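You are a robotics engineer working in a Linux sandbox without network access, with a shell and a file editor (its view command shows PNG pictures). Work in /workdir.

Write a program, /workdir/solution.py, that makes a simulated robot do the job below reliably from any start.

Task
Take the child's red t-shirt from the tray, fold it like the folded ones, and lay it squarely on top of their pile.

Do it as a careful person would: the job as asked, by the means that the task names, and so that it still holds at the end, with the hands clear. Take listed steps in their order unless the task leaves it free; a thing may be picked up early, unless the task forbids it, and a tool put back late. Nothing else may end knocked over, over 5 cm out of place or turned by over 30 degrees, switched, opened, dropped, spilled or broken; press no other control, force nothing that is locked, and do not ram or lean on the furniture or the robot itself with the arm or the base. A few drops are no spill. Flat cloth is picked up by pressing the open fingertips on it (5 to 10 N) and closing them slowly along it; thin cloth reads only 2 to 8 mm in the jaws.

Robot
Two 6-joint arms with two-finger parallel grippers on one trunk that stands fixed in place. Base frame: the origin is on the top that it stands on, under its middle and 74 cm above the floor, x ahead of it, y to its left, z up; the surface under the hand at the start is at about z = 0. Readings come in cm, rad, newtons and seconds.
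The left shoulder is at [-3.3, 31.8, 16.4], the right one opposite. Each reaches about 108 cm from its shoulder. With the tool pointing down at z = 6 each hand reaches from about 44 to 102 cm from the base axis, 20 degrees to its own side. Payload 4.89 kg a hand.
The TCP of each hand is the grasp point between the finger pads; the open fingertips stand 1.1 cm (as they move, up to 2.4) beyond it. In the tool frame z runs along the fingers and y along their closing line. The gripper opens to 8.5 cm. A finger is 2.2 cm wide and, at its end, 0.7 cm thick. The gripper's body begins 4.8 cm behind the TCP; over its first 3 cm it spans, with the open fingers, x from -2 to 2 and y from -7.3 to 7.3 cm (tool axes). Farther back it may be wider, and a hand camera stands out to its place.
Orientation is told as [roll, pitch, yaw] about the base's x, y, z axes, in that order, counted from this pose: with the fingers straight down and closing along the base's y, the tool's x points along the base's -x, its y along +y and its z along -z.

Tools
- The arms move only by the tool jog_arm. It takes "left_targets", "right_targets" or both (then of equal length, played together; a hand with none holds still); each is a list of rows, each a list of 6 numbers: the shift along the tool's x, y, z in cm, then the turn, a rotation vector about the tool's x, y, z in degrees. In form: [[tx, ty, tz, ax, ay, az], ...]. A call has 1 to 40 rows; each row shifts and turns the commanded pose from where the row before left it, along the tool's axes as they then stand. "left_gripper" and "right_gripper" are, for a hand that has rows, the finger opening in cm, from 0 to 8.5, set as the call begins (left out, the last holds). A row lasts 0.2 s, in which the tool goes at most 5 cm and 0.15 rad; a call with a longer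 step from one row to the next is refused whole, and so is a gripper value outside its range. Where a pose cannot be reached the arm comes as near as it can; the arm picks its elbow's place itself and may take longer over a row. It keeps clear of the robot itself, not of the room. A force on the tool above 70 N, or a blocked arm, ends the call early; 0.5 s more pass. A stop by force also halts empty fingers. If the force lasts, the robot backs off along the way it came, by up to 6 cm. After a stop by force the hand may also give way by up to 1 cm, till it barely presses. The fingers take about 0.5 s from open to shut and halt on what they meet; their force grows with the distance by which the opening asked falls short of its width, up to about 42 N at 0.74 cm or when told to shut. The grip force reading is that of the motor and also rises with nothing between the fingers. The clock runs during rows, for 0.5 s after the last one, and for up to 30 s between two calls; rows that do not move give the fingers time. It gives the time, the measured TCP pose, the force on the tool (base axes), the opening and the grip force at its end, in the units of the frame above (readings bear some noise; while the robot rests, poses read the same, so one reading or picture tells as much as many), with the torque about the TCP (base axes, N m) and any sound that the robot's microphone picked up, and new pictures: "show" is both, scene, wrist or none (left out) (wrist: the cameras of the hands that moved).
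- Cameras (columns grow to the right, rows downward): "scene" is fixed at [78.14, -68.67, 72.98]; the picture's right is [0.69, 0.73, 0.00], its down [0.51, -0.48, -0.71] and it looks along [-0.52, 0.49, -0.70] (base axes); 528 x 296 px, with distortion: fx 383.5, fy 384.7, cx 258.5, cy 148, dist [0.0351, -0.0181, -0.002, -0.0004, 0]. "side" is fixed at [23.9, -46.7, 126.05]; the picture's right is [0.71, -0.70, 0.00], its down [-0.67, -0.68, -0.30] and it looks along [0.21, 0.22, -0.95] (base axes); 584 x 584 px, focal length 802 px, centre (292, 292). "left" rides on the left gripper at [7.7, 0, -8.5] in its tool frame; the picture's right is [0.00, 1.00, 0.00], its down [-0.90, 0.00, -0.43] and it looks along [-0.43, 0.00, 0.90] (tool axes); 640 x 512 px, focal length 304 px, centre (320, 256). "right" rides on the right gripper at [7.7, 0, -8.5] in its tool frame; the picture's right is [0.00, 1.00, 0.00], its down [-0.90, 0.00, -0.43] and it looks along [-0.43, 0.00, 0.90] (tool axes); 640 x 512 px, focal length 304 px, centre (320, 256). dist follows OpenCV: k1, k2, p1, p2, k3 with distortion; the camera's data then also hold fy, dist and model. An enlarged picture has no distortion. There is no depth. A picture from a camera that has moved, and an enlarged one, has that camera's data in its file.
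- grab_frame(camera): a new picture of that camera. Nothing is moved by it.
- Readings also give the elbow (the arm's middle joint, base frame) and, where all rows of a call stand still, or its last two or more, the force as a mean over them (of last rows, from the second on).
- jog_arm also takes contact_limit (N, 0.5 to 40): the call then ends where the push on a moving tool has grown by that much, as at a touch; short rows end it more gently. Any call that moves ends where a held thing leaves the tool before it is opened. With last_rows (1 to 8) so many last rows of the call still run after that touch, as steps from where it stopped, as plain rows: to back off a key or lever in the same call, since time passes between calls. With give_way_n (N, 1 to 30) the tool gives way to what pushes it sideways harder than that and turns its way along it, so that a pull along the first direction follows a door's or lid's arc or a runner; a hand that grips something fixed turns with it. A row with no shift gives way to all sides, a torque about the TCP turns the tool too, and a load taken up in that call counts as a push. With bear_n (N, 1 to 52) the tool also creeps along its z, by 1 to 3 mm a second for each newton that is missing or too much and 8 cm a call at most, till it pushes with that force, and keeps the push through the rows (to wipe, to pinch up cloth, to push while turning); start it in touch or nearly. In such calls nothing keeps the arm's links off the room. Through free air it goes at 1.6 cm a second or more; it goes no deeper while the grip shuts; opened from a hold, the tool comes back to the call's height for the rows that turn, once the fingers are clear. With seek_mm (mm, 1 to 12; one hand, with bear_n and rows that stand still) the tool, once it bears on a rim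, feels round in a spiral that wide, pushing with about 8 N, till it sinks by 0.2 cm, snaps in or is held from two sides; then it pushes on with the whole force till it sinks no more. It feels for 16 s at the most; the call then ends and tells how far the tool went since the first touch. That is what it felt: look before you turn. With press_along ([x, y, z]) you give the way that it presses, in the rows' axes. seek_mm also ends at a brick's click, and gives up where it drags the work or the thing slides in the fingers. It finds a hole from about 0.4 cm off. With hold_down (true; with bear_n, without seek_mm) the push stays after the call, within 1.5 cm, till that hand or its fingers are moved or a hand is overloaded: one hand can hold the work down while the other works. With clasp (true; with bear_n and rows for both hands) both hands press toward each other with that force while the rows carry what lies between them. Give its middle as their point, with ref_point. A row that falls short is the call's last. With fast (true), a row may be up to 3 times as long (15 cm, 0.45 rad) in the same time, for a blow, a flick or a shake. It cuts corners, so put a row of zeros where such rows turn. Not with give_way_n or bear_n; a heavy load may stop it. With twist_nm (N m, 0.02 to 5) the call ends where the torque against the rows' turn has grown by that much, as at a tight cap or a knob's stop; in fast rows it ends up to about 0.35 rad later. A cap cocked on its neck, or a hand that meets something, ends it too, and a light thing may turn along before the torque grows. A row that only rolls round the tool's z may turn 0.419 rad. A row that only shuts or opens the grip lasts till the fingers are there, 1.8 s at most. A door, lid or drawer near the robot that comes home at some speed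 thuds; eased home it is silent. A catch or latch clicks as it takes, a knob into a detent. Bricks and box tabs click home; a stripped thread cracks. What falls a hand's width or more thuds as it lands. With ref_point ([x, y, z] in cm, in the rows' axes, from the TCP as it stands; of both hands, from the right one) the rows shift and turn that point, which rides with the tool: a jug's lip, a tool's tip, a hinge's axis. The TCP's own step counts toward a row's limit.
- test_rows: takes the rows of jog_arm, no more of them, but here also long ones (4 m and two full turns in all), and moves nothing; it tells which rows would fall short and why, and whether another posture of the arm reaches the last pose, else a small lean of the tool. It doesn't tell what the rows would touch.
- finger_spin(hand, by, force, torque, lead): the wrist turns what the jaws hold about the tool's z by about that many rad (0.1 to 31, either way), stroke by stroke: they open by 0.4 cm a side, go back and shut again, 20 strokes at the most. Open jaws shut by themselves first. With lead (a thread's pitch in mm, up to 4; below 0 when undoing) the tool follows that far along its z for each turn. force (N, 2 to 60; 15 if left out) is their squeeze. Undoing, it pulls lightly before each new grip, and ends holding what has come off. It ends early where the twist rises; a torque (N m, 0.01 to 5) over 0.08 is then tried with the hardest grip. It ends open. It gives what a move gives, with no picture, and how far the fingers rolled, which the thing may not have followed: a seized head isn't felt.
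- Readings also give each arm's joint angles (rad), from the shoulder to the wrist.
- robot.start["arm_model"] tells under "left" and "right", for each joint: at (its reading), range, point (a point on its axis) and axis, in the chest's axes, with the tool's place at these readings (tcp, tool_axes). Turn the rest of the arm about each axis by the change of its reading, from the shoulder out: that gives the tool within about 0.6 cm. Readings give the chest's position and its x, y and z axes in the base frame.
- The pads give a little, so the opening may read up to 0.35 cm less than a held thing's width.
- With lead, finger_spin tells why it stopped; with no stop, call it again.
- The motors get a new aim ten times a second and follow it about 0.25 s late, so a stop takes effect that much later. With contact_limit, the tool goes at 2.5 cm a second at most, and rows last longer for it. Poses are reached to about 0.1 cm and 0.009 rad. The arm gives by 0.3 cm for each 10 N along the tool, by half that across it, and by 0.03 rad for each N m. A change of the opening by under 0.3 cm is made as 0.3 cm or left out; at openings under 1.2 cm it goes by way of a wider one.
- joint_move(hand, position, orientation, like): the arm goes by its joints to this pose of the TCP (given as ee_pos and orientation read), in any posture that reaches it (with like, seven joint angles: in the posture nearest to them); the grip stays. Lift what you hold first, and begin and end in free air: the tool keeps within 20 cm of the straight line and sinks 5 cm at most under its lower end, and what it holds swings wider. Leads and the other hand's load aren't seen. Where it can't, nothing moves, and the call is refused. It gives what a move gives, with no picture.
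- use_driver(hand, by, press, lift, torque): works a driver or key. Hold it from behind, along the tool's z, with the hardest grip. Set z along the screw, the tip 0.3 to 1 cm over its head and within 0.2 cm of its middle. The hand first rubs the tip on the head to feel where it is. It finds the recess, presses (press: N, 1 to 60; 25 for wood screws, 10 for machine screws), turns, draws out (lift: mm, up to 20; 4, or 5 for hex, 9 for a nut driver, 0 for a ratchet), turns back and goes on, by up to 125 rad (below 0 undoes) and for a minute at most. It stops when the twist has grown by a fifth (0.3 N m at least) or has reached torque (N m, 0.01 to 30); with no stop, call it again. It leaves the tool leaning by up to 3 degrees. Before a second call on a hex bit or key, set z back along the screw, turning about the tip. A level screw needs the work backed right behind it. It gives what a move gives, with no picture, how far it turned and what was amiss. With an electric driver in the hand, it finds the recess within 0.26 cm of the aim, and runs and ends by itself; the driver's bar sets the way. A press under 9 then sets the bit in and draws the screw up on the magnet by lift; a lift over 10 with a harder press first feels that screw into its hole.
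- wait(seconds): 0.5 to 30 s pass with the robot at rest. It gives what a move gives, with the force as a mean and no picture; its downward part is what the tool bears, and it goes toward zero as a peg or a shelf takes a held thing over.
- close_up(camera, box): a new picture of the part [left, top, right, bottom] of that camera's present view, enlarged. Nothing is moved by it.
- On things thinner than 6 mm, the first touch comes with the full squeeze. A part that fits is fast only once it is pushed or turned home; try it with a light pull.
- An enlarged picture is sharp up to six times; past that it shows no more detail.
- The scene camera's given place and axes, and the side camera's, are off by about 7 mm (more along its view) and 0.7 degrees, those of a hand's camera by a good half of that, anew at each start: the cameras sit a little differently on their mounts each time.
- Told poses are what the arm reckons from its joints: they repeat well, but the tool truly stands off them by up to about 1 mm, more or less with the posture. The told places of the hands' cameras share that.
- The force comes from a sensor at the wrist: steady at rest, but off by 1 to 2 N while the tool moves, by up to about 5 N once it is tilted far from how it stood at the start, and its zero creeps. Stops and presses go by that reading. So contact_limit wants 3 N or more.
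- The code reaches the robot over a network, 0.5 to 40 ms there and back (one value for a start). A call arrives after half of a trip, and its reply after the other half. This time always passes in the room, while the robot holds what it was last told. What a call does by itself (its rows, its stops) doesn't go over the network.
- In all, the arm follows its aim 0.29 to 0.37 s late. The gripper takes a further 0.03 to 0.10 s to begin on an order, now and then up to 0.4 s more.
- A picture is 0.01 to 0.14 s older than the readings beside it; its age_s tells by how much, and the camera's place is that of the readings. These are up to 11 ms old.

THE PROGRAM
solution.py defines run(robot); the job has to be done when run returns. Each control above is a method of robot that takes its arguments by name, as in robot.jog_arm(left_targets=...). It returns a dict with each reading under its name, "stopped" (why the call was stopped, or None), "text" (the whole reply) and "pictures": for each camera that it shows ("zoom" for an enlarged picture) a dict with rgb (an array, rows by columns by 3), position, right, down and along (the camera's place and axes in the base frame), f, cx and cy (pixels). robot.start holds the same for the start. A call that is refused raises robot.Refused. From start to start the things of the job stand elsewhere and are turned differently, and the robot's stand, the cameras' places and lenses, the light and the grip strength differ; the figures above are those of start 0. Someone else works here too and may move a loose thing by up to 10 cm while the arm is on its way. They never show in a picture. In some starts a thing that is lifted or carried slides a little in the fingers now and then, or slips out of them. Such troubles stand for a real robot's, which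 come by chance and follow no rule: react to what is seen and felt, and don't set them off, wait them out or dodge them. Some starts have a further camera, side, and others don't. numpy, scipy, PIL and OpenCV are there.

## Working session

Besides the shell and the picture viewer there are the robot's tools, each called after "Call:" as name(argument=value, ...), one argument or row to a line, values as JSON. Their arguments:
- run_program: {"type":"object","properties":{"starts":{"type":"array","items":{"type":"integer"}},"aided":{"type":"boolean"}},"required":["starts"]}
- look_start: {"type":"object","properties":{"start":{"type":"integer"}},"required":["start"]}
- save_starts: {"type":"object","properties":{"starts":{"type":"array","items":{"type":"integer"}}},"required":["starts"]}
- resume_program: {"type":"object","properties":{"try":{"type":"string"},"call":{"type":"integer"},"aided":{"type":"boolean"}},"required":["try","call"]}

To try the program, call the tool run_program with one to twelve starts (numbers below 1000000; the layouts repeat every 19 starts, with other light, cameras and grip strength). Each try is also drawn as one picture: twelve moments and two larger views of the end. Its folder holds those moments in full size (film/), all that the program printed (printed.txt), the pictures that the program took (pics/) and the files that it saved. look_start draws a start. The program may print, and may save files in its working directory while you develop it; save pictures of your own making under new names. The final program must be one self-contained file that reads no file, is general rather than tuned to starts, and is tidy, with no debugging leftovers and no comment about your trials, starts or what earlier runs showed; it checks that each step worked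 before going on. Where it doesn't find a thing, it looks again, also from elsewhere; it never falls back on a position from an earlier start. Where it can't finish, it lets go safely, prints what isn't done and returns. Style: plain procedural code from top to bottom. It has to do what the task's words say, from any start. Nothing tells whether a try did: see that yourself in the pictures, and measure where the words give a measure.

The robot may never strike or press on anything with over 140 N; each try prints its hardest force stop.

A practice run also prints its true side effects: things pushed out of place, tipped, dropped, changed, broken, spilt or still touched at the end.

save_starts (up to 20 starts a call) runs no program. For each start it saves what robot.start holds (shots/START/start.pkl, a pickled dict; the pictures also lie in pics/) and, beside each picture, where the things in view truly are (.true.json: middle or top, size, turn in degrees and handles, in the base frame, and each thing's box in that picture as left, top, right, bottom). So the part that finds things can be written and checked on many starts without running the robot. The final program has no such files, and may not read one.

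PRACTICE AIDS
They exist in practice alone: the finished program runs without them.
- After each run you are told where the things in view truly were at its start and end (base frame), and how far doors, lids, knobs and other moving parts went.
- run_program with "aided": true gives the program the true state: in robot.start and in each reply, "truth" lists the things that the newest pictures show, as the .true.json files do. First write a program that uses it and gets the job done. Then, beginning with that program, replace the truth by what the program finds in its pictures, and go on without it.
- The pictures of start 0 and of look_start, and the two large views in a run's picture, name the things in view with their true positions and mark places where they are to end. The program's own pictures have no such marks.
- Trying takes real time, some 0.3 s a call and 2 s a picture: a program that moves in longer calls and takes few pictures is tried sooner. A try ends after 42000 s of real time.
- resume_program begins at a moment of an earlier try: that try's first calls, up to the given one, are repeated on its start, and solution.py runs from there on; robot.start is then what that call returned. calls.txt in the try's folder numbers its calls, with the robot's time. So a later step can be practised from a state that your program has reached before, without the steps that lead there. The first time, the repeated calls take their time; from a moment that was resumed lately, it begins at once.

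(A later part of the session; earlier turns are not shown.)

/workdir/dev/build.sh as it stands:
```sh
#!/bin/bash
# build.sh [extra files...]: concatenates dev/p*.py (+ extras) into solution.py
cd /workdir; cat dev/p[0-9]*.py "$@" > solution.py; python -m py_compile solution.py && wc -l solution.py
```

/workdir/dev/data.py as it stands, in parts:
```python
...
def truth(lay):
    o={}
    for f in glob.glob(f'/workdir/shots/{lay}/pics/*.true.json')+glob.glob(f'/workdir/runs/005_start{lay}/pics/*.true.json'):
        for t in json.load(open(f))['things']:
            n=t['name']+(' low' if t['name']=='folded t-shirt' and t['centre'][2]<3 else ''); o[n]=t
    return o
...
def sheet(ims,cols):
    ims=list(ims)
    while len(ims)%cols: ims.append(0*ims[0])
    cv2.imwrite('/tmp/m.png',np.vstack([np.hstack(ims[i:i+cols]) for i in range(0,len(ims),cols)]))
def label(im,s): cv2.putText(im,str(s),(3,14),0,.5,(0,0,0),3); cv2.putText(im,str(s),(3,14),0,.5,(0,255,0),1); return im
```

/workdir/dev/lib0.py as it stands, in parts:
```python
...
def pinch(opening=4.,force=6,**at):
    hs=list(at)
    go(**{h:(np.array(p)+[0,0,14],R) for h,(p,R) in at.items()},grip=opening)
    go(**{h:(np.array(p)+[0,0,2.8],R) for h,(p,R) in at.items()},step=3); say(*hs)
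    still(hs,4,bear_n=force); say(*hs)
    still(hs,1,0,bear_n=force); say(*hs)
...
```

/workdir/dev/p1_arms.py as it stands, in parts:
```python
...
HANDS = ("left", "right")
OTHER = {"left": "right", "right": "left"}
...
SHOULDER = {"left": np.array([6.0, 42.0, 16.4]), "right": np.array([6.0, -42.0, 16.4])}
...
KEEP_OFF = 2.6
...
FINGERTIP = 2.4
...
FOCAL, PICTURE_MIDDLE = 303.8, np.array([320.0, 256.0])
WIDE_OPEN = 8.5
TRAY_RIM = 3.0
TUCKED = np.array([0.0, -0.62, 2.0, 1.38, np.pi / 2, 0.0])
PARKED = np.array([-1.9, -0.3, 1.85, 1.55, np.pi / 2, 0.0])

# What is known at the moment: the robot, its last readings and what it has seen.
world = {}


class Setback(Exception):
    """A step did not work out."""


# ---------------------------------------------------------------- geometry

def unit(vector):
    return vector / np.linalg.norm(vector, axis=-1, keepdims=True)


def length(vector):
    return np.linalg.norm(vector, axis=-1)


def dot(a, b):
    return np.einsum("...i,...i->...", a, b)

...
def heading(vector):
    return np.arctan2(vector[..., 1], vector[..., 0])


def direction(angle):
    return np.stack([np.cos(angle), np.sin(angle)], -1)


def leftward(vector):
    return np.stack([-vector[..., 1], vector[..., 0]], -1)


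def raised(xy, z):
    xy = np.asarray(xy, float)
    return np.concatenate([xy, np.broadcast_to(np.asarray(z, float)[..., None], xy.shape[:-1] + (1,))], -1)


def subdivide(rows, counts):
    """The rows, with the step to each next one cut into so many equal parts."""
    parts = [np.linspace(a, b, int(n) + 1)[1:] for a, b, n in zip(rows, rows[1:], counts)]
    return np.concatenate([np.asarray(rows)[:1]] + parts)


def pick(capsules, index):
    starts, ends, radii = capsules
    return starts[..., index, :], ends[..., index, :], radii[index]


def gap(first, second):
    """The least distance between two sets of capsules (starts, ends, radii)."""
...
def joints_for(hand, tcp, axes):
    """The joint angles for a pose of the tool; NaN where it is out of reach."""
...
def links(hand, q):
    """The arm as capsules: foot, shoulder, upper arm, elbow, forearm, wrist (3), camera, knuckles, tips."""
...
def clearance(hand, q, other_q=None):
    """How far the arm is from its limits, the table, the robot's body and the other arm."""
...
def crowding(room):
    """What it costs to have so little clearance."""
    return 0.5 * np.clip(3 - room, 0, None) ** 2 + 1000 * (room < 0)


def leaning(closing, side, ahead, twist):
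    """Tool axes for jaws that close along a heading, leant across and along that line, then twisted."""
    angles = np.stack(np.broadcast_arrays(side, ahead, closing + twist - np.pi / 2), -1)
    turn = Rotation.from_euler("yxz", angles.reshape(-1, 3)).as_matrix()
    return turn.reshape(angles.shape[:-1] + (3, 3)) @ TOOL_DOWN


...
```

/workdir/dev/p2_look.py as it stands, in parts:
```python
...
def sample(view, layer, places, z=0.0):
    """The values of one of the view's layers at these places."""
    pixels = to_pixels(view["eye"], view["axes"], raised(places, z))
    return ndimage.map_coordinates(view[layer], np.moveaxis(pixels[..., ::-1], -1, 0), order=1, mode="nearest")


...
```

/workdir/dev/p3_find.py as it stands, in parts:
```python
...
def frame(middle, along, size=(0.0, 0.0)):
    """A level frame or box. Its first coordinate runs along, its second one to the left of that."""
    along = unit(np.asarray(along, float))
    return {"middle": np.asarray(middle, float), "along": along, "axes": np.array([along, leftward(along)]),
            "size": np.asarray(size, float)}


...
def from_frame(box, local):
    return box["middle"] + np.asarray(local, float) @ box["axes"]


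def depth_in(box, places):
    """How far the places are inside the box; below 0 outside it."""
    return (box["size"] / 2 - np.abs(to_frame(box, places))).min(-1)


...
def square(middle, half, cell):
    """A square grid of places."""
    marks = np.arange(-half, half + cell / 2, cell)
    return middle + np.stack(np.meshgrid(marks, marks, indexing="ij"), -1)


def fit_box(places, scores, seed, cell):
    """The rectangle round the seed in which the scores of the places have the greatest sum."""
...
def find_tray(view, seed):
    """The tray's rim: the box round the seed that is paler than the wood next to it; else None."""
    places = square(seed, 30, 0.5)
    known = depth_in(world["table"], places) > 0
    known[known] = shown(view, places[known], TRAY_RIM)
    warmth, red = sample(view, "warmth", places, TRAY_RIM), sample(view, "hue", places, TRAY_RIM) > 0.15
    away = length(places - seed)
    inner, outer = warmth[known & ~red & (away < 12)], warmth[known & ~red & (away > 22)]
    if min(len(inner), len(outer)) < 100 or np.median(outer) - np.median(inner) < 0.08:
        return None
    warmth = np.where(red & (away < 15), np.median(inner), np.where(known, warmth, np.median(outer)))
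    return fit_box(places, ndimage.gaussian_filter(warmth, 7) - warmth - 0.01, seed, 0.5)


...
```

View /tmp/m.png

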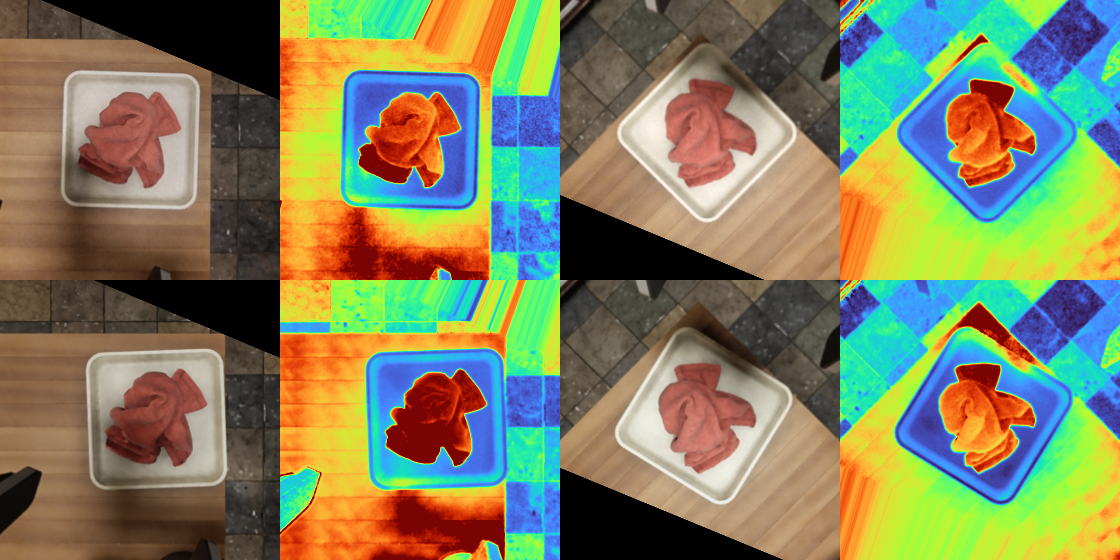

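```bash
cd /workdir; python - <<'E'
s=open('/workdir/dev/p3_find.py').read()
s=s.replace('''    warmth, red = sample(view, "warmth", places, TRAY_RIM), sample(view, "hue", places, TRAY_RIM) > 0.15
    away = length(places - seed)
    inner, outer = warmth[known & ~red & (away < 12)], warmth[known & ~red & (away > 22)]
''','''    tan = sample(view, "warmth", places, TRAY_RIM) - 0.2 * sample(view, "light", places, TRAY_RIM)
    red, away = sample(view, "hue", places, TRAY_RIM) > 0.15, length(places - seed)
    inner, outer = tan[known & ~red & (away < 12)], tan[known & ~red & (away > 22)]
''').replace('''    warmth = np.where(red & (away < 15), np.median(inner), np.where(known, warmth, np.median(outer)))
    return fit_box(places, ndimage.gaussian_filter(warmth, 7) - warmth - 0.01, seed, 0.5)''','''    tan = np.where(red & (away < 15), np.median(inner), np.where(known, tan, np.median(outer)))
    return fit_box(places, ndimage.gaussian_filter(tan, 7) - tan - 0.01, seed, 0.5)''')
open('/workdir/dev/p3_find.py','w').write(s)
s=open('/workdir/dev/p1_arms.py').read()
s=s.replace('''TRAY_RIM = 3.0
''','''TRAY_RIM = 3.0
BOARD_MARGIN = 3.6

# Planning: the step between tool orientations, the grid of the reach maps and the heights of a pinch.
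NOTCH = np.radians(15)
REACH_HALF, REACH_CELL, REACH_LEVELS = 102, 3.0, np.linspace(0.5, 45.5, 4)
APPROACH = (12.0, 8.0, 4.0, 0.4)
PINCH = len(APPROACH) - 1
CARRY_HEIGHT = 43.5

# The ways of laying the shirt down with two hands, in a frame at the end of the stroke: the stroke's
# length and first height, the places that the body and the sleeves come to lie on (one side of them),
# and the places that both hands, or one of them, must be able to pinch afterwards.
STROKES = {
    "sleeves": {"run": 30, "drop": 31.5, "body": [(1, 0), (1, 8), (1, 16), (-10, 16), (-20, 16), (-30, 16), (-30, 8),
                                                  (-30, 0), (-15, 0)],
                "sleeves": [(0, 23), (-5, 20)], "both": [(-28, 15)], "either": []},
    "hem": {"run": 36, "drop": 37.5, "body": [(2, 0), (2, 8), (2, 16), (-8, 16), (-18, 16), (-28, 16), (-38, 14),
                                              (-42, 6), (-42, 0), (-28, 0), (-14, 0)],
            "sleeves": [(-25, 20), (-32, 22)], "both": [], "either": [(0, 15), (-30, 17), (-30, 0), (0, 0)]},
    "relay": {"run": 12, "drop": 31.5, "body": [(3, 0), (3, 8), (3, 16), (-6, 16), (-14, 16), (-14, 8), (-14, 0)],
              "sleeves": [], "both": [], "either": []},
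}
''')
s=s.replace("return 0.5 * np.clip(3 - room, 0, None) ** 2 + 1000 * (room < 0)","return 0.5 * np.clip(3 - room, 0, None) ** 2 + 100 * (room < 0)")
open('/workdir/dev/p1_arms.py','w').write(s)
E
cat > dev/p4_plan.py <<'E'


# ---------------------------------------------------------------- planning

def map_reach(hand):
    """What it costs the hand, in leaning and crowding, to have its fingertips at each place and level."""
    tips = np.stack([raised(square(0, REACH_HALF, REACH_CELL), z) for z in REACH_LEVELS], 2)
    costs = np.full(tips.shape[:-1], 60.0)
    for notches, bearing in [(0, 0)] + list(itertools.product(range(1, 6), np.arange(12) * np.pi / 6)):
        axes = leaning(bearing, 0, notches * NOTCH, 0)
        lean_cost = np.where(tips[..., 2] < 5, 1.5 if notches < 3 else 4, 0.25) * notches ** 2
        q = joints_for(hand, tips - FINGERTIP * axes[:, 2], axes) * [1, 1, 1, 1, 1, 0]
        open_cells = np.isfinite(q).all(-1) & (lean_cost < costs)
        cost = lean_cost[open_cells] + crowding(clearance(hand, q[open_cells], PARKED) - 1)
        costs[open_cells] = np.minimum(costs[open_cells], cost)
    return costs


def reach_cost(hand, tips):
    cells = (tips - [-REACH_HALF, -REACH_HALF, REACH_LEVELS[0]]) / [REACH_CELL, REACH_CELL, np.diff(REACH_LEVELS)[0]]
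    return ndimage.map_coordinates(world["reach"][hand], np.moveaxis(cells, -1, 0), order=1, mode="nearest")


def free_depth(places):
    """How far the places are inside the bare part of the table."""
    depths = [depth_in(world["table"], places), -depth_in(world["pile"], places) - BOARD_MARGIN, length(places) - 7]
    depths += [length(places - SHOULDER[hand][:2]) - 9 for hand in HANDS]
    if world["tray"]:
        depths.append(-depth_in(world["tray"], places))
    return np.min(depths, 0)


def stroke_line(stroke, half_span):
    """The way of one hand's fingertips through a stroke, in the frame at its end."""
    run, drop = stroke["run"], stroke["drop"]
    corners = np.array([(-run, half_span, CARRY_HEIGHT), (-run, half_span, drop), (-1.5, half_span, 2),
                        (0, half_span, 1)])
    return subdivide(corners, np.ceil(length(np.diff(corners, axis=0)) / 4.5))


def best_sites(kind, span, sense):
    """Frames in which to lay the shirt, each with its cost, best first. Sense 1 has the left hand on the left."""
    stroke = STROKES[kind]
    middles = square(0, REACH_HALF, 2.0).reshape(-1, 2)
    middles = middles[free_depth(middles) > 0]
    middles = middles[np.maximum(*[reach_cost(hand, raised(middles, 16)) for hand in HANDS]) < 60 + 1]
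    alongs = np.tile(direction(np.radians(np.arange(0, 360, 5))), (len(middles), 1))
    middles, cost = middles.repeat(72, 0), np.zeros(len(alongs))

    def placed(along, left):
        return middles + along * alongs + left * leftward(alongs)

    def pinch_cost(hand, along, left):
        return reach_cost(hand, raised(placed(along, left), 0.5))

    for (along, left), side in itertools.product(stroke["body"], (1, -1)):
        depth = free_depth(placed(along, side * left))
        cost += 0.04 * np.clip(5 - depth, 0, None) ** 2 + 2 * np.clip(1 - depth, 0, None) ** 2
        middles, alongs, cost = middles[cost < 60], alongs[cost < 60], cost[cost < 60]
    for (along, left), side in itertools.product(stroke["sleeves"], (1, -1)):
        cost += 0.12 * np.clip(3 - free_depth(placed(along, side * left)), 0, None) ** 2
    for hand, side in zip(HANDS, (sense, -sense)):
        for along, left, z in stroke_line(stroke, side * span / 2)[::-2]:
            cost += 0.4 * reach_cost(hand, raised(placed(along, left), z + 1))
        cost += sum(pinch_cost(hand, along, side * left) for along, left in stroke["both"])
        cost += sum(min_cost for min_cost in [np.minimum(*[pinch_cost(one, along, side * left) for one in HANDS])
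                                              for along, left in stroke["either"]])
        if kind == "relay":
            cost += pinch_cost(hand, 0, -side * span / 2)
            cost += np.clip(4 - free_depth(placed(0, side * span / 2)), 0, None) ** 2
    sites = []
    while len(sites) < (80 if kind == "relay" else 12) and cost.size and cost.min() < 80:
        best = cost.argmin()
        sites.append((cost[best], frame(middles[best], alongs[best])))
        cost[length(middles - middles[best]) + 25 * length(alongs - alongs[best]) < 7] = np.inf
    return sites


def arcs(hand, start, end, count):
    """The hand's best few curved ways between two places of its fingertips, with their costs."""
    share = np.linspace(0, 1, count)[:, None]
    vias = square((start + end)[:2] / 2, 42, 7).reshape(-1, 1, 2)
    ways = (1 - share) ** 2 * start[:2] + 2 * share * (1 - share) * vias + share ** 2 * end[:2]
    ways = raised(ways, np.interp(share[:, 0], [0, min(1, 7 / count)], [start[2], end[2]]))
    costs = 3 * reach_cost(hand, ways).mean(1) + 0.002 * length(vias[:, 0] - (start + end)[:2] / 2) ** 2
    best = np.argsort(costs)[:25]
    return ways[best], costs[best]


def snag_cost(first, second, margin):
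    """What it costs that cloth hanging between two places comes near the mast or an arm's foot."""
    cloth = (first * [1, 1, 0])[..., None, :], (second * [1, 1, 0] + 1e-3)[..., None, :], np.zeros(1)
    posts = (np.array([[0, 0, 0], *(SHOULDER[hand] * [1, 1, 0] for hand in HANDS)]),
             np.array([[-9, 0, 0], *(SHOULDER[hand] * [1, 1, -0.01] for hand in HANDS)]), np.array([2, 8, 8]))
    room = gap(cloth, posts)
    return (0.2 * np.clip(margin - room, 0, None) ** 2 + 100 * (room < 0)).sum(-1)


def carry_route(starts, ends, span):
    """The ways of both hands that carry the shirt between them, and their cost."""
    count = int(length(ends - starts).max() / 3.8) + 4
    (left, left_cost), (right, right_cost) = (arcs(*task, count) for task in zip(HANDS, starts, ends))
    left, right = np.broadcast_arrays(left[:, None], right)
    apart = length(left - right)
    costs = left_cost[:, None] + right_cost + snag_cost(left, right, 7)
    costs += (np.clip(apart - span, 0, None) ** 2 + 0.2 * np.clip(20 - apart, 0, None) ** 2).sum(-1)
    best = np.unravel_index(costs.argmin(), costs.shape)
    return np.array([left[best], right[best]]), costs[best] + 0.1 * count


def postures(hand, tips, closings, aheads, stiffness):
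    """The joint angles and their costs for every orientation of the tool at every place of a path.

    The orientations are a grid: jaws this way round or that, and notches of leaning across and along
    the closing line and of twist. Each place has a stiffness against each of the three kinds of notch.
    """
    flip, side, ahead, twist = np.meshgrid([1, -1], np.arange(-5, 6), np.arange(-5, 6), np.arange(-6, 7), indexing="ij")
    for tip, closing, wanted, stiff in zip(tips, closings, aheads, stiffness):
        axes = leaning(closing + (flip < 0) * np.pi, side * NOTCH, flip * wanted + ahead * NOTCH, twist * NOTCH)
        q = joints_for(hand, tip - FINGERTIP * axes[..., 2], axes)
        cost = stiff[0] * side ** 2.0 + stiff[1] * ahead ** 2 + stiff[2] * twist ** 2
        usable = (cost < 30) & (np.abs(q[..., 5]) < 2.85) & np.isfinite(q).all(-1)
        cost[usable] += crowding(clearance(hand, q[usable]))
        yield q, np.where(usable & (cost < 100), cost, np.inf)


def cheapest_way(hand, grid, other_way):
    """The cheapest sequence of postures that goes from one orientation to a neighbouring one at most."""
    totals, toll = [], 0.3
    for (q, cost), other_q in zip(grid, other_way):
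        total = cost.copy()
        if totals:
            before = totals[-1]
            for axis in (1, 2, 3):
                before = np.minimum(before, ndimage.minimum_filter1d(before, 3, axis, mode="nearest") + toll)
            total += before
        usable = np.isfinite(total)
        if not usable.any():
            return np.inf, None
        if other_q is not None:
            arm = pick(links(hand, q[usable]), slice(2, None))
            total[usable] += crowding(gap(arm, links(OTHER[hand], other_q)) - KEEP_OFF)
        totals.append(total)
    cells = np.moveaxis(np.indices(totals[0].shape), 0, -1)
    tolls, way = 0, []
    for total, (q, _) in zip(totals[::-1], grid[::-1]):
        cell = np.unravel_index((total + tolls).argmin(), total.shape)
        way.insert(0, q[cell])
        steps = np.abs(cells - cell)
        tolls = np.where((steps.max(-1) > 1) | (steps[..., 0] > 0), np.inf, toll * steps.sum(-1))
    return totals[-1].min(), np.array(way)


def plan(paths):
    """Joint angles for the hands along their paths, with a cost; None if there are none. An idle arm is parked."""
    grids = {hand: list(postures(hand, *path)) for hand, path in paths.items()}
    ways = {hand: itertools.repeat(None if hand in paths else PARKED) for hand in HANDS}
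    costs = {}
    for hand in list(paths) * (2 * len(paths) - 1):
        costs[hand], ways[hand] = cheapest_way(hand, grids[hand], ways[OTHER[hand]])
        if ways[hand] is None:
            return np.inf, None
    for hand in paths:
        other_way = ways[OTHER[hand]] if OTHER[hand] in paths else PARKED
        if clearance(hand, ways[hand], other_way).min() < 0 or np.abs(np.diff(ways[hand], axis=0)).max() > 1.2:
            return np.inf, None
    return sum(costs.values()), {hand: ways[hand] for hand in paths}


def stiffness_along(count, pinch_twist, end):
    """Stiff at the pinch, where both fingertips must touch, loose in the air, and as given at the end."""
    stiffness = np.tile([0.08, 0.08, 0.02], (count, 1))
    stiffness[:PINCH + 3] = [0.3, 0.5, 0.3]
    stiffness[PINCH - 1:PINCH + 1] = [3.5, 99, pinch_twist]
    stiffness[-3:] = end
    return stiffness


def plan_pass(kind, grips, closing, span, senses=(1, -1)):
    """Joint angles for both hands to pinch the two grips, carry the shirt and lay it down, and its site.

    The jaws close at the given angle to the line between the grips. None if no site can be served.
    """
    options = []
    lifts = np.array([raised(np.tile(grip, (PINCH + 4, 1)), APPROACH + (4.5, 9, 13.5)) for grip in grips])
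    for sense in senses:
        lines = np.array([stroke_line(STROKES[kind], side * span / 2) for side in (sense, -sense)])
        for (cost, site), starts in itertools.product(best_sites(kind, span, sense), (lifts, lifts[::-1])):
            strokes = raised(from_frame(site, lines[..., :2]), lines[..., 2])
            cost += sum(reach_cost(hand, start[PINCH]) for hand, start in zip(HANDS, starts[..., None, :])).item()
            route, route_cost = carry_route(starts[:, -1], strokes[:, 0], span)
            if kind == "relay" and cost + route_cost < 90:
                route_cost += onward_cost(strokes[::-1, -1, :2], span)
            options.append((cost + route_cost, np.concatenate([starts, route[:, 1:-1], strokes], 1), site))
    for cost, tips, site in sorted(options, key=lambda option: option[0])[:8]:
        if cost < 100:
            count = tips.shape[1]
            closings = np.unwrap(heading(tips[0] - tips[1])) + closing
            stiffness = stiffness_along(count, 3, [0.4, 0.4, 0.6 if kind == "hem" else 0.03])
            _, ways = plan({hand: (way, closings, np.zeros(count), stiffness) for hand, way in zip(HANDS, tips)})
            if ways:
                return ways, site
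    return None


def onward_cost(grips, span):
    """What it costs to get from these grips to the best site for spreading the shirt by its sleeves."""
    costs = []
    for sense in (1, -1):
        lines = np.array([stroke_line(STROKES["sleeves"], side * span / 2)[0] for side in (sense, -sense)])
        for cost, site in world["sites"].setdefault((span, sense), best_sites("sleeves", span, sense))[:1]:
            costs.append(carry_route(raised(grips, 13.5), raised(from_frame(site, lines[:, :2]), lines[:, 2]), span)[1])
    return min(costs, default=np.inf)
E
dev/build.sh; python /tmp/t4.py >/dev/null; cat > /tmp/t6.py <<'E'
import sys,time; sys.path.insert(0,'/workdir/dev')
from data import *
W=pickle.load(open('/workdir/dev/worlds.pkl','rb'))
t=time.time(); reach={h:S.map_reach(h) for h in S.HANDS}; print(time.time()-t); pickle.dump(reach,open('/workdir/dev/reach.pkl','wb'))
ims=[label(cv2.resize(cv2.applyColorMap((reach[h][::-1,::-1,k]**.5*32).astype('u1'),cv2.COLORMAP_TURBO),None,fx=5,fy=5,interpolation=0),(h,k)) for h in S.HANDS for k in range(4)]
sheet(ims,4)
for lay in range(19):
    S.world.update(W[lay],reach=reach); o=[]; t=time.time()
    for kind,span in(('sleeves',42),('hem',30)):
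        for sense in(1,-1):
            s=S.best_sites(kind,span,sense); o.append('%5.1f (%3d,%3d) %4d|'%(s[0][0],*s[0][1]['middle'],np.degrees(S.heading(s[0][1]['along']))) if s else 'none')
    print('%2d'%lay,*o,round(time.time()-t,1))
E
python /tmp/t6.py
```

```text
725 solution.py
2.0901925563812256
 0   0.6 ( 48,-14)  -85|   0.6 ( 32,  0)  180|   1.7 ( 58, -2)   -5|   1.7 ( 60,  0)    0| 1.9
 1   1.1 ( 46,  4)   45|   1.0 ( 36,-20)  -85|   2.1 ( 60, -4)    0|   2.4 ( 60, -4)    0| 1.9
 2   1.9 (-16,  0)  -40|   3.3 (-36, 16)  150|   6.2 (-26, 10)  -40|   3.4 (-52, 30)  140| 2.0
 3   2.1 (-14,  0)  -35|   1.7 (-44, 28)  125|   5.2 (-26, 10)  -45|   3.9 (-52, 28)  145| 2.0
 4   0.9 ( 46, -6)   45|   1.4 ( 20,-36) -135|   2.4 ( 46,-26)  -35|   3.2 ( 48,-20)  -30| 1.8
 5   3.5 ( 30,-22) -130|   1.6 ( 20,-44) -160|   3.4 ( 48,  0)   45|   5.0 ( 48,  0)   50| 1.2
 6   0.9 (-18, -2)  -35|   2.3 (-52, 26)  140|   4.6 (-30, 10)  -40|   2.6 (-56, 24)  150| 2.0
 7   1.9 (-16,  0)  -40|   3.2 (-36, 16)  150|   6.0 (-26, 10)  -40|   3.4 (-52, 30)  140| 2.0
 8   2.4 ( 30,-24) -125|   1.1 ( 20,-42) -160|   2.9 ( 50,  2)   50|   3.8 ( 50,  2)   50| 1.2
 9   0.6 ( 48,-14)  -85|   0.6 ( 30,  0)  180|   1.7 ( 58, -2)   -5|   1.7 ( 60,  0)    0| 1.8
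10   0.9 ( 20,  0)  180|   0.9 ( 36,-16)  -80|   1.8 ( 54,  2)    5|   2.0 ( 54,  0)    0| 1.4
11   0.9 (-20, -2)  -35|   1.9 (-40, 14)  155|   4.6 (-30, 10)  -40|   2.6 (-56, 26)  150| 2.0
12   0.6 ( 46,  2)   50|   0.7 ( 34,-24)  -90|   1.8 ( 52,-12)  -10|   2.1 ( 52,-12)  -19| 1.8
13   2.1 (-14,  2)  -35|   4.4 (-50, 36)  135|   6.5 (-26, 10)  -45|   4.4 (-48, 30)  140| 1.9
14   0.9 (-18, -2)  -35|   1.3 (-40, 16)  150|   4.7 (-28, 10)  -35|   2.5 (-56, 24)  150| 2.0
15   2.5 ( 30,-28) -109|   1.2 ( 32,-30) -105|   3.9 ( 52,-18)  -10|   6.9 ( 16, -6)  160| 1.2
16   0.8 (-20, -2)  -35|   1.1 (-40, 14)  155|   4.2 (-28, 10)  -35|   2.4 (-56, 24)  150| 2.2
17   0.7 ( 46, -6)   45|   0.8 ( 32,-26) -100|   2.1 ( 50,-16)  -19|   2.6 ( 50,-16)  -24| 1.9
18   5.6 ( 18,-32) -114|   3.2 ( 18,-44) -160|  14.5 ( 40,  4)   55|  17.2 (-18, 12)  125| 1.0
```

View /tmp/m.png

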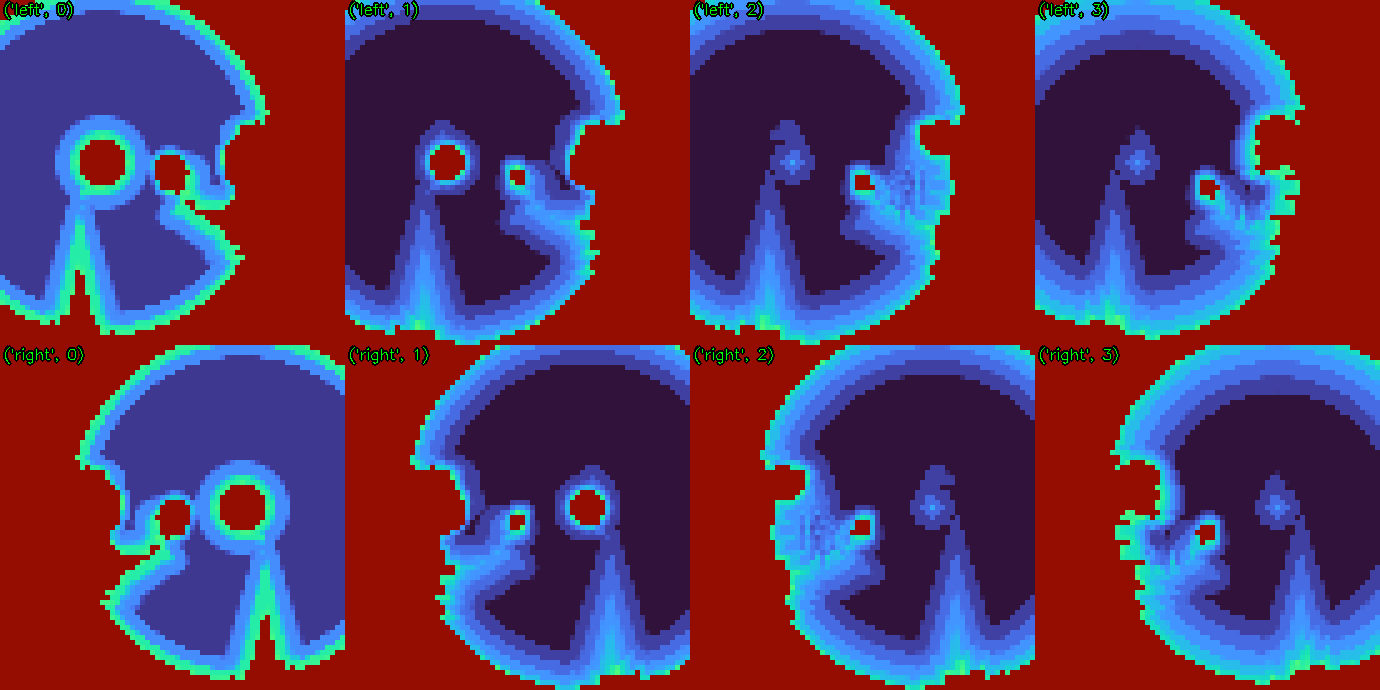

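```bash
cd /workdir; cat > dev/p4_plan.py <<'E'


# ---------------------------------------------------------------- planning

def map_reach(hand):
    """What it costs the hand, in leaning and crowding, to have its fingertips at each place and level."""
    tips = np.stack([raised(square(0, REACH_HALF, REACH_CELL), z) for z in REACH_LEVELS], 2)
    costs = np.full(tips.shape[:-1], 60.0)
    for notches, bearing in [(0, 0)] + list(itertools.product(range(1, 6), np.arange(12) * np.pi / 6)):
        axes = leaning(bearing, 0, notches * NOTCH, 0)
        lean_cost = np.where(tips[..., 2] < 5, 2 if notches < 3 else 4, 0.5) * notches ** 2
        q = joints_for(hand, tips - FINGERTIP * axes[:, 2], axes) * [1, 1, 1, 1, 1, 0]
        open_cells = np.isfinite(q).all(-1) & (lean_cost < costs)
        cost = lean_cost[open_cells] + crowding(clearance(hand, q[open_cells], PARKED))
        costs[open_cells] = np.minimum(costs[open_cells], cost)
    return costs


def reach_cost(hand, tips):
    cells = (tips - [-REACH_HALF, -REACH_HALF, REACH_LEVELS[0]]) / [REACH_CELL, REACH_CELL, np.diff(REACH_LEVELS)[0]]
    return ndimage.map_coordinates(world["reach"][hand], np.moveaxis(cells, -1, 0), order=1, mode="nearest")


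def level_line(first, second):
    """The line between two places on the table, as a capsule."""
    first, second = np.broadcast_arrays(raised(first[..., None, :2], 0), raised(second[..., None, :2], 0.01))
    return first, second, np.zeros(1)


def tangle_cost(left, right):
    """What it costs that the arms come near each other, or cross, with the hands at these places."""
    return 0.08 * np.clip(20 - gap(level_line(SHOULDER["left"], left), level_line(SHOULDER["right"], right)), 0, None) ** 2


def snag_cost(first, second):
    """What it costs that cloth hanging between two places comes near the mast or an arm's foot."""
    feet = np.array([[0, 0, 0], *(SHOULDER[hand] * [1, 1, 0] for hand in HANDS)])
    room = gap(level_line(first, second), (feet, feet - [[9, 0, 0], [1, 0, 0], [1, 0, 0]], np.array([2, 8, 8])))
    return 0.1 * np.clip(8 - room, 0, None) ** 2 + 100 * (room < 0)


def free_depth(places):
    """How far the places are inside the bare part of the table."""
    depths = [depth_in(world["table"], places), -depth_in(world["pile"], places) - BOARD_MARGIN, length(places) - 7]
    depths += [length(places - SHOULDER[hand][:2]) - 9 for hand in HANDS]
    if world["tray"]:
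        depths.append(-depth_in(world["tray"], places))
    return np.min(depths, 0)


def stroke_lines(kind, span, sense):
    """The ways of the two hands' fingertips through a stroke. Sense 1 has the left hand on the stroke's left."""
    run, drop = STROKES[kind]["run"], STROKES[kind]["drop"]
    corners = np.array([(-run, 1, CARRY_HEIGHT), (-run, 1, drop), (-1.5, 1, 2), (0, 1, 1)])
    line = subdivide(corners, np.ceil(length(np.diff(corners, axis=0)) / 4.5))
    return np.array([line * [1, side * span / 2, 1] for side in (sense, -sense)])


def best_sites(kind, span, sense):
    """Frames in which a stroke could end, each with its cost, the best first."""
    stroke, lines = STROKES[kind], stroke_lines(kind, span, sense)
    middles = square(0, REACH_HALF, 2.0).reshape(-1, 2)
    middles = middles[free_depth(middles) > 0]
    alongs = np.tile(direction(np.radians(np.arange(0, 360, 5))), (len(middles), 1))
    middles, cost = middles.repeat(72, 0), np.zeros(len(alongs))

    def placed(along, left, z=0.5):
        return raised(middles + along * alongs + left * leftward(alongs), z)

    for (along, left), side in itertools.product(stroke["body"], (1, -1)):
        depth = free_depth(placed(along, side * left)[:, :2])
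        cost += 0.04 * np.clip(5 - depth, 0, None) ** 2 + 2 * np.clip(1 - depth, 0, None) ** 2
        middles, alongs, cost = middles[cost < 60], alongs[cost < 60], cost[cost < 60]
    for left, right in np.moveaxis(lines, 1, 0)[::-3]:
        left, right = placed(*left), placed(*right)
        cost += 0.5 * (reach_cost("left", left) + reach_cost("right", right) + snag_cost(left, right))
        cost += tangle_cost(left, right)
        middles, alongs, cost = middles[cost < 60], alongs[cost < 60], cost[cost < 60]
    for (along, left), side in itertools.product(stroke["sleeves"], (1, -1)):
        cost += 0.12 * np.clip(3 - free_depth(placed(along, side * left)[:, :2]), 0, None) ** 2
    for (along, left), side in itertools.product(stroke["either"], (1, -1)):
        cost += np.minimum(*(reach_cost(hand, placed(along, side * left)) for hand in HANDS))
    for along, left in stroke["both"]:
        left, right = placed(along, sense * left), placed(along, -sense * left)
        cost += reach_cost("left", left) + reach_cost("right", right) + tangle_cost(left, right)
        cost += sum(0.5 * np.clip(4 - free_depth(grip[:, :2]), 0, None) ** 2 for grip in (left, right))
    sites = []
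    while len(sites) < stroke["choices"] and cost.size and cost.min() < 80:
        best = cost.argmin()
        sites.append((cost[best], frame(middles[best], alongs[best])))
        cost[length(middles - middles[best]) + 25 * length(alongs - alongs[best]) < 7] = np.inf
    return sites


def arcs(hand, start, end, count):
    """The hand's best curved ways between two places of its fingertips, with their costs."""
    share = np.linspace(0, 1, count)[:, None]
    bends = square(0, 42, 7).reshape(-1, 1, 2)
    ways = (1 - share) * start[:2] + share * end[:2] + 2 * share * (1 - share) * bends
    ways = raised(ways, np.interp(np.arange(count), [0, min(7, count - 1)], [start[2], end[2]]))
    costs = 0.4 * reach_cost(hand, ways).sum(1) + 0.002 * length(bends[:, 0]) ** 2
    best = np.argsort(costs)[:20]
    return ways[best], costs[best]


def carry_route(starts, ends, span):
    """The ways of both hands that carry the shirt between them, and their cost."""
    count = max(int(length(ends - starts).max() / 3.8) + 3, 8)
    (left, left_cost), (right, right_cost) = (arcs(*task, count) for task in zip(HANDS, starts, ends))
    left, right = np.broadcast_arrays(left[:, None], right)
    costs = snag_cost(left, right) + 0.3 * tangle_cost(left, right) + np.clip(length(left - right) - span, 0, None) ** 2
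    costs = costs.sum(-1) + left_cost[:, None] + right_cost
    best = np.unravel_index(costs.argmin(), costs.shape)
    return np.array([left[best], right[best]]), costs[best] + 0.1 * count


def postures(hand, tips, closings, aheads, stiffness):
    """The joint angles and their costs for every orientation of the tool at every place of a path.

    The orientations are a grid: jaws this way round or that, and notches of leaning across and along
    the closing line and of twist. Each place has a stiffness against each of the three kinds of notch.
    """
    flip, side, ahead, twist = np.meshgrid([1, -1], np.arange(-5, 6), np.arange(-5, 6), np.arange(-6, 7), indexing="ij")
    for tip, closing, wanted, stiff in zip(tips, closings, aheads, stiffness):
        axes = leaning(closing + (flip < 0) * np.pi, side * NOTCH, flip * wanted + ahead * NOTCH, twist * NOTCH)
        q = joints_for(hand, tip - FINGERTIP * axes[..., 2], axes)
        cost = stiff[0] * side ** 2.0 + stiff[1] * ahead ** 2 + stiff[2] * twist ** 2
        usable = (cost < 30) & (np.abs(q[..., 5]) < 2.85) & np.isfinite(q).all(-1)
        cost[usable] += crowding(clearance(hand, q[usable]))
        yield q, np.where(usable & (cost < 100), cost, np.inf)


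def cheapest_way(hand, grid, other_way):
    """The cheapest sequence of postures in which the orientation changes by a notch at most, and its cost."""
    totals, toll = [], 0.3
    for (q, cost), other_q in zip(grid, other_way):
        before = totals[-1] if totals else np.zeros(cost.shape)
        for axis in (1, 2, 3):
            before = np.minimum(before, ndimage.minimum_filter1d(before, 3, axis, mode="nearest") + toll)
        total = before + cost
        usable = np.isfinite(total)
        if not usable.any():
            return np.inf, None
        if other_q is not None:
            arm = pick(links(hand, q[usable]), slice(2, None))
            total[usable] += crowding(gap(arm, links(OTHER[hand], other_q)) - KEEP_OFF)
        totals.append(total)
    cells = np.moveaxis(np.indices(totals[0].shape), 0, -1)
    tolls, way = 0, []
    for total, (q, _) in zip(totals[::-1], grid[::-1]):
        cell = np.unravel_index((total + tolls).argmin(), total.shape)
        way.insert(0, q[cell])
        steps = np.abs(cells - cell)
        tolls = np.where((steps.max(-1) > 1) | (steps[..., 0] > 0), np.inf, toll * steps.sum(-1))
    return totals[-1].min(), np.array(way)


def plan(paths):
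    """The cost and the joint angles for the hands along their paths; None if there are none. An idle arm is parked."""
    grids = {hand: list(postures(hand, *path)) for hand, path in paths.items()}
    ways = {hand: itertools.repeat(None if hand in paths else PARKED) for hand in HANDS}
    costs = {}
    for hand in list(paths) * len(paths):
        costs[hand], ways[hand] = cheapest_way(hand, grids[hand], ways[OTHER[hand]])
        if ways[hand] is None:
            return np.inf, None
    for hand in paths:
        other_way = ways[OTHER[hand]] if OTHER[hand] in paths else PARKED
        if clearance(hand, ways[hand], other_way).min() < 0 or np.abs(np.diff(ways[hand], axis=0)).max() > 1.2:
            return np.inf, None
    return sum(costs.values()), {hand: ways[hand] for hand in paths}


def stiffness_along(count, air, end):
    """Stiff at the pinch, where both fingertips must touch, and as given in the air and at the end."""
    stiffness = np.tile(np.array(air, float), (count, 1))
    stiffness[:PINCH + 2] = [0.3, 0.5, 0.3]
    stiffness[PINCH - 1:PINCH + 1] = [3.5, 99, 4]
    stiffness[-3:] = end
    return stiffness


def pass_options(kind, grips, span, senses, sites):
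    """The ways of both hands' fingertips from the grips through a stroke, with cost and site, the best first."""
    heights = APPROACH + (4.5, 9, 13.5)
    lifts = np.array([raised(np.tile(grip, (len(heights), 1)), heights) for grip in grips])
    options = []
    for sense, starts in itertools.product(senses, (lifts, lifts[::-1])):
        lines = stroke_lines(kind, span, sense)
        pinch_cost = tangle_cost(*starts[:, 0]) + sum(reach_cost(*task)[PINCH] for task in zip(HANDS, starts))
        for cost, site in sites[sense] if pinch_cost < 60 else ():
            strokes = raised(from_frame(site, lines[..., :2]), lines[..., 2])
            route, route_cost = carry_route(starts[:, -1], strokes[:, 0], span)
            if pinch_cost + route_cost < 80:
                tips = np.concatenate([starts, route[:, 1:-1], strokes], 1)
                options.append((cost + pinch_cost + route_cost, tips, dict(site, sense=sense, kind=kind)))
    return sorted(options, key=lambda option: option[0])


def plan_pass(kind, grips, span, senses=(1, -1)):
    """Joint angles for both hands to pinch the grips, carry the shirt and lay it down, and the site; else None.

    Where the mast stands between the shirt and the sites, the plan is for a relay instead: the shirt
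    is put down where the hands can exchange its ends.
    """
    sites = {sense: best_sites(kind, span, sense) for sense in senses}
    options = pass_options(kind, grips, span, senses, sites)[:8]
    if not options:
        firsts = {sense: sites[sense][:1] for sense in senses}
        relays = {sense: best_sites("relay", span, sense) for sense in (1, -1)}
        for cost, tips, site in pass_options("relay", grips, span, (1, -1), relays):
            onward = pass_options(kind, tips[:, -1, :2], span, senses, firsts)
            options += [(cost + option[0], tips, site) for option in onward[:1]]
    for _, tips, site in sorted(options, key=lambda option: option[0])[:8]:
        count = tips.shape[1]
        closings = np.unwrap(heading(tips[0] - tips[1])) + (0 if kind == "hem" else np.pi / 2)
        stiffness = stiffness_along(count, [0.08, 0.08, 0.02], [0.4, 0.4, 0.6 if kind == "hem" else 0.03])
        cost, ways = plan({hand: (way, closings, np.zeros(count), stiffness) for hand, way in zip(HANDS, tips)})
        print("   option", round(_, 1), site["kind"], site["sense"], site["middle"], round(np.degrees(heading(site["along"]))), "dp", round(cost, 1))
        if ways:
            return ways, site
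    return None
E
python - <<'E'
s=open('/workdir/dev/p1_arms.py').read()
a=s.index('STROKES = {'); b=s.index('# What is known')
s=s[:a]+'''STROKES = {
    "sleeves": {"run": 30, "drop": 31.5, "choices": 12, "both": [(-28, 15)], "either": [],
                "body": [(1, 0), (1, 8), (1, 16), (-10, 16), (-20, 16), (-30, 16), (-30, 8), (-30, 0), (-15, 0)],
                "sleeves": [(0, 23), (-5, 20)]},
    "hem": {"run": 36, "drop": 37.5, "choices": 12, "both": [], "either": [(0, 15), (-30, 17), (-30, 0), (0, 0)],
            "body": [(2, 0), (2, 8), (2, 16), (-8, 16), (-18, 16), (-28, 16), (-38, 14), (-42, 6), (-42, 0),
                     (-28, 0), (-14, 0)],
            "sleeves": [(-25, 20), (-32, 22)]},
    "relay": {"run": 12, "drop": 31.5, "choices": 40, "both": [(0, -21)], "either": [],
              "body": [(3, 0), (3, 8), (3, 16), (-6, 16), (-14, 16), (-14, 8), (-14, 0)], "sleeves": []},
}

'''+s[b:]
open('/workdir/dev/p1_arms.py','w').write(s)
E
dev/build.sh; cat > /tmp/t6.py <<'E'
import sys,time; sys.path.insert(0,'/workdir/dev')
from data import *
W=pickle.load(open('/workdir/dev/worlds.pkl','rb'))
reach={h:S.map_reach(h) for h in S.HANDS}; pickle.dump(reach,open('/workdir/dev/reach.pkl','wb'))
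for lay in map(int,sys.argv[1:]):
    S.world.update(W[lay],reach=reach); t=truth(lay)['wash tray']; F=S.frame(t['centre'][:2],S.direction(np.radians(t['yaw']-97)))
    g=S.from_frame(F,[(6.3,-7.5),(-5.7,8.5)]); t=time.time(); print('layout',lay)
    r=S.plan_pass('sleeves',g,42)
    if r and r[1]['kind']=='relay': r=S.plan_pass('sleeves',S.from_frame(r[1],[(0,21),(0,-21)]),42)
    if not r: print('  FAIL'); continue
    g=S.from_frame(r[1],[(-28,15),(-28,-15)])
    r=S.plan_pass('hem',g,30.5)
    if not r: print('  FAIL'); continue
    r=S.plan_pass('hem',S.from_frame(r[1],[(0,15),(0,-15)]),30.5,(-r[1]['sense'],))
    if not r: print('  FAIL')
    print('  time',round(time.time()-t))
E
(python /tmp/t6.py 0 4 5 15 18 > /tmp/o1 &  python /tmp/t6.py 2 13 14 11 > /tmp/o2; wait); cat /tmp/o1 /tmp/o2
```

```text
733 solution.pyTraceback (most recent call last):
  File "/tmp/t6.py", line 4, in <module>
    reach={h:S.map_reach(h) for h in S.HANDS}; pickle.dump(reach,open('/workdir/dev/reach.pkl','wb'))
             ~~~~~~~~~~~^^^
  File "/workdir/solution.py", line 525, in map_reach
    cost = lean_cost[open_cells] + crowding(clearance(hand, q[open_cells], PARKED))
                                                                           ^^^^^^
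NameError: name 'PARKED' is not defined
Traceback (most recent call last):
  File "/tmp/t6.py", line 4, in <module>
    reach={h:S.map_reach(h) for h in S.HANDS}; pickle.dump(reach,open('/workdir/dev/reach.pkl','wb'))
             ~~~~~~~~~~~^^^
  File "/workdir/solution.py", line 525, in map_reach
    cost = lean_cost[open_cells] + crowding(clearance(hand, q[open_cells], PARKED))
                                                                           ^^^^^^
NameError: name 'PARKED' is not defined
```

```bash
cd /workdir; python - <<'E'
s=open('/workdir/dev/p1_arms.py').read()
s=s.replace('''WIDE_OPEN = 8.5
TRAY_RIM''','''WIDE_OPEN = 8.5
TUCKED = np.array([0.0, -0.62, 2.0, 1.38, np.pi / 2, 0.0])
PARKED = np.array([-1.9, -0.3, 1.85, 1.55, np.pi / 2, 0.0])

# The things: the height of the tray's rim, and how far the pile's board stands out under the pile.
TRAY_RIM''')
open('/workdir/dev/p1_arms.py','w').write(s)
E
dev/build.sh; export OMP_NUM_THREADS=1; (python /tmp/t6.py 0 4 5 15 18 > /tmp/o1 &  python /tmp/t6.py 2 13 14 11 > /tmp/o2; wait); cat /tmp/o1 /tmp/o2
```

```text
737 solution.py
layout 0
   option 2.3 sleeves 1 [48. 14.] 75 dp 0.0
   option 1.3 hem 1 [54.  4.] 25 dp 0.0
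   option 1.0 hem -1 [ 24. -12.] -155 dp 0.0
  time 9
layout 4
   option 13.5 sleeves 1 [44. -6.] 45 dp 9.6
   option 2.1 hem 1 [ 46. -26.] -35 dp 6.9
   option 4.2 hem -1 [18. -2.] 145 dp 0.9
  time 9
layout 5
   option 16.6 sleeves -1 [ 20. -42.] -155 dp 14.2
   option 3.1 hem 1 [48.  0.] 45 dp 0.0
   option 15.1 hem -1 [ 26. -26.] -130 dp 0.9
  time 8
layout 15
   option 7.5 sleeves -1 [ 30. -28.] -110 dp 31.0
   option 4.0 hem 1 [ 50. -16.] -10 dp 0.0
   option 6.3 hem -1 [16. -6.] 160 dp 1.5
  time 9
layout 18
   option 9.5 sleeves -1 [ 18. -42.] -155 dp 15.2
   option 15.0 hem 1 [40.  4.] 55 dp 0.0
   option 22.7 hem -1 [ 20. -30.] -115 dp 23.0
  time 8
layout 2
   option 16.0 relay -1 [-34.  16.] -105 dp 9.7
   option 4.8 sleeves 1 [-16.   4.] -25 dp 2.0
   option 4.3 hem -1 [-46.  30.] 135 dp 2.6
   option 9.0 hem 1 [-16.   4.] -35 dp 4.0
  time 15
layout 13
   option 9.7 sleeves -1 [-38.   6.] -120 dp inf
   option 10.0 sleeves -1 [-42.   6.] -130 dp inf
   option 40.7 sleeves -1 [-38.   6.] -120 dp inf
   option 45.4 sleeves -1 [-42.   6.] -130 dp inf
  FAIL
layout 14
   option 15.9 relay -1 [-34.  16.] -105 dp 13.7
   option 3.3 sleeves -1 [-46.  22.] 130 dp 0.5
   option 3.0 hem -1 [-54.  22.] 155 dp 1.7
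   option 5.6 hem 1 [-16.   4.] -25 dp 2.5
  time 15
layout 11
   option 14.5 relay -1 [-34.  16.] -105 dp 9.7
   option 3.5 sleeves 1 [-20.  12.] 0 dp 2.3
   option 3.5 hem -1 [-54.  26.] 145 dp 1.3
   option 6.4 hem 1 [-16.   4.] -25 dp 3.8
  time 15
```

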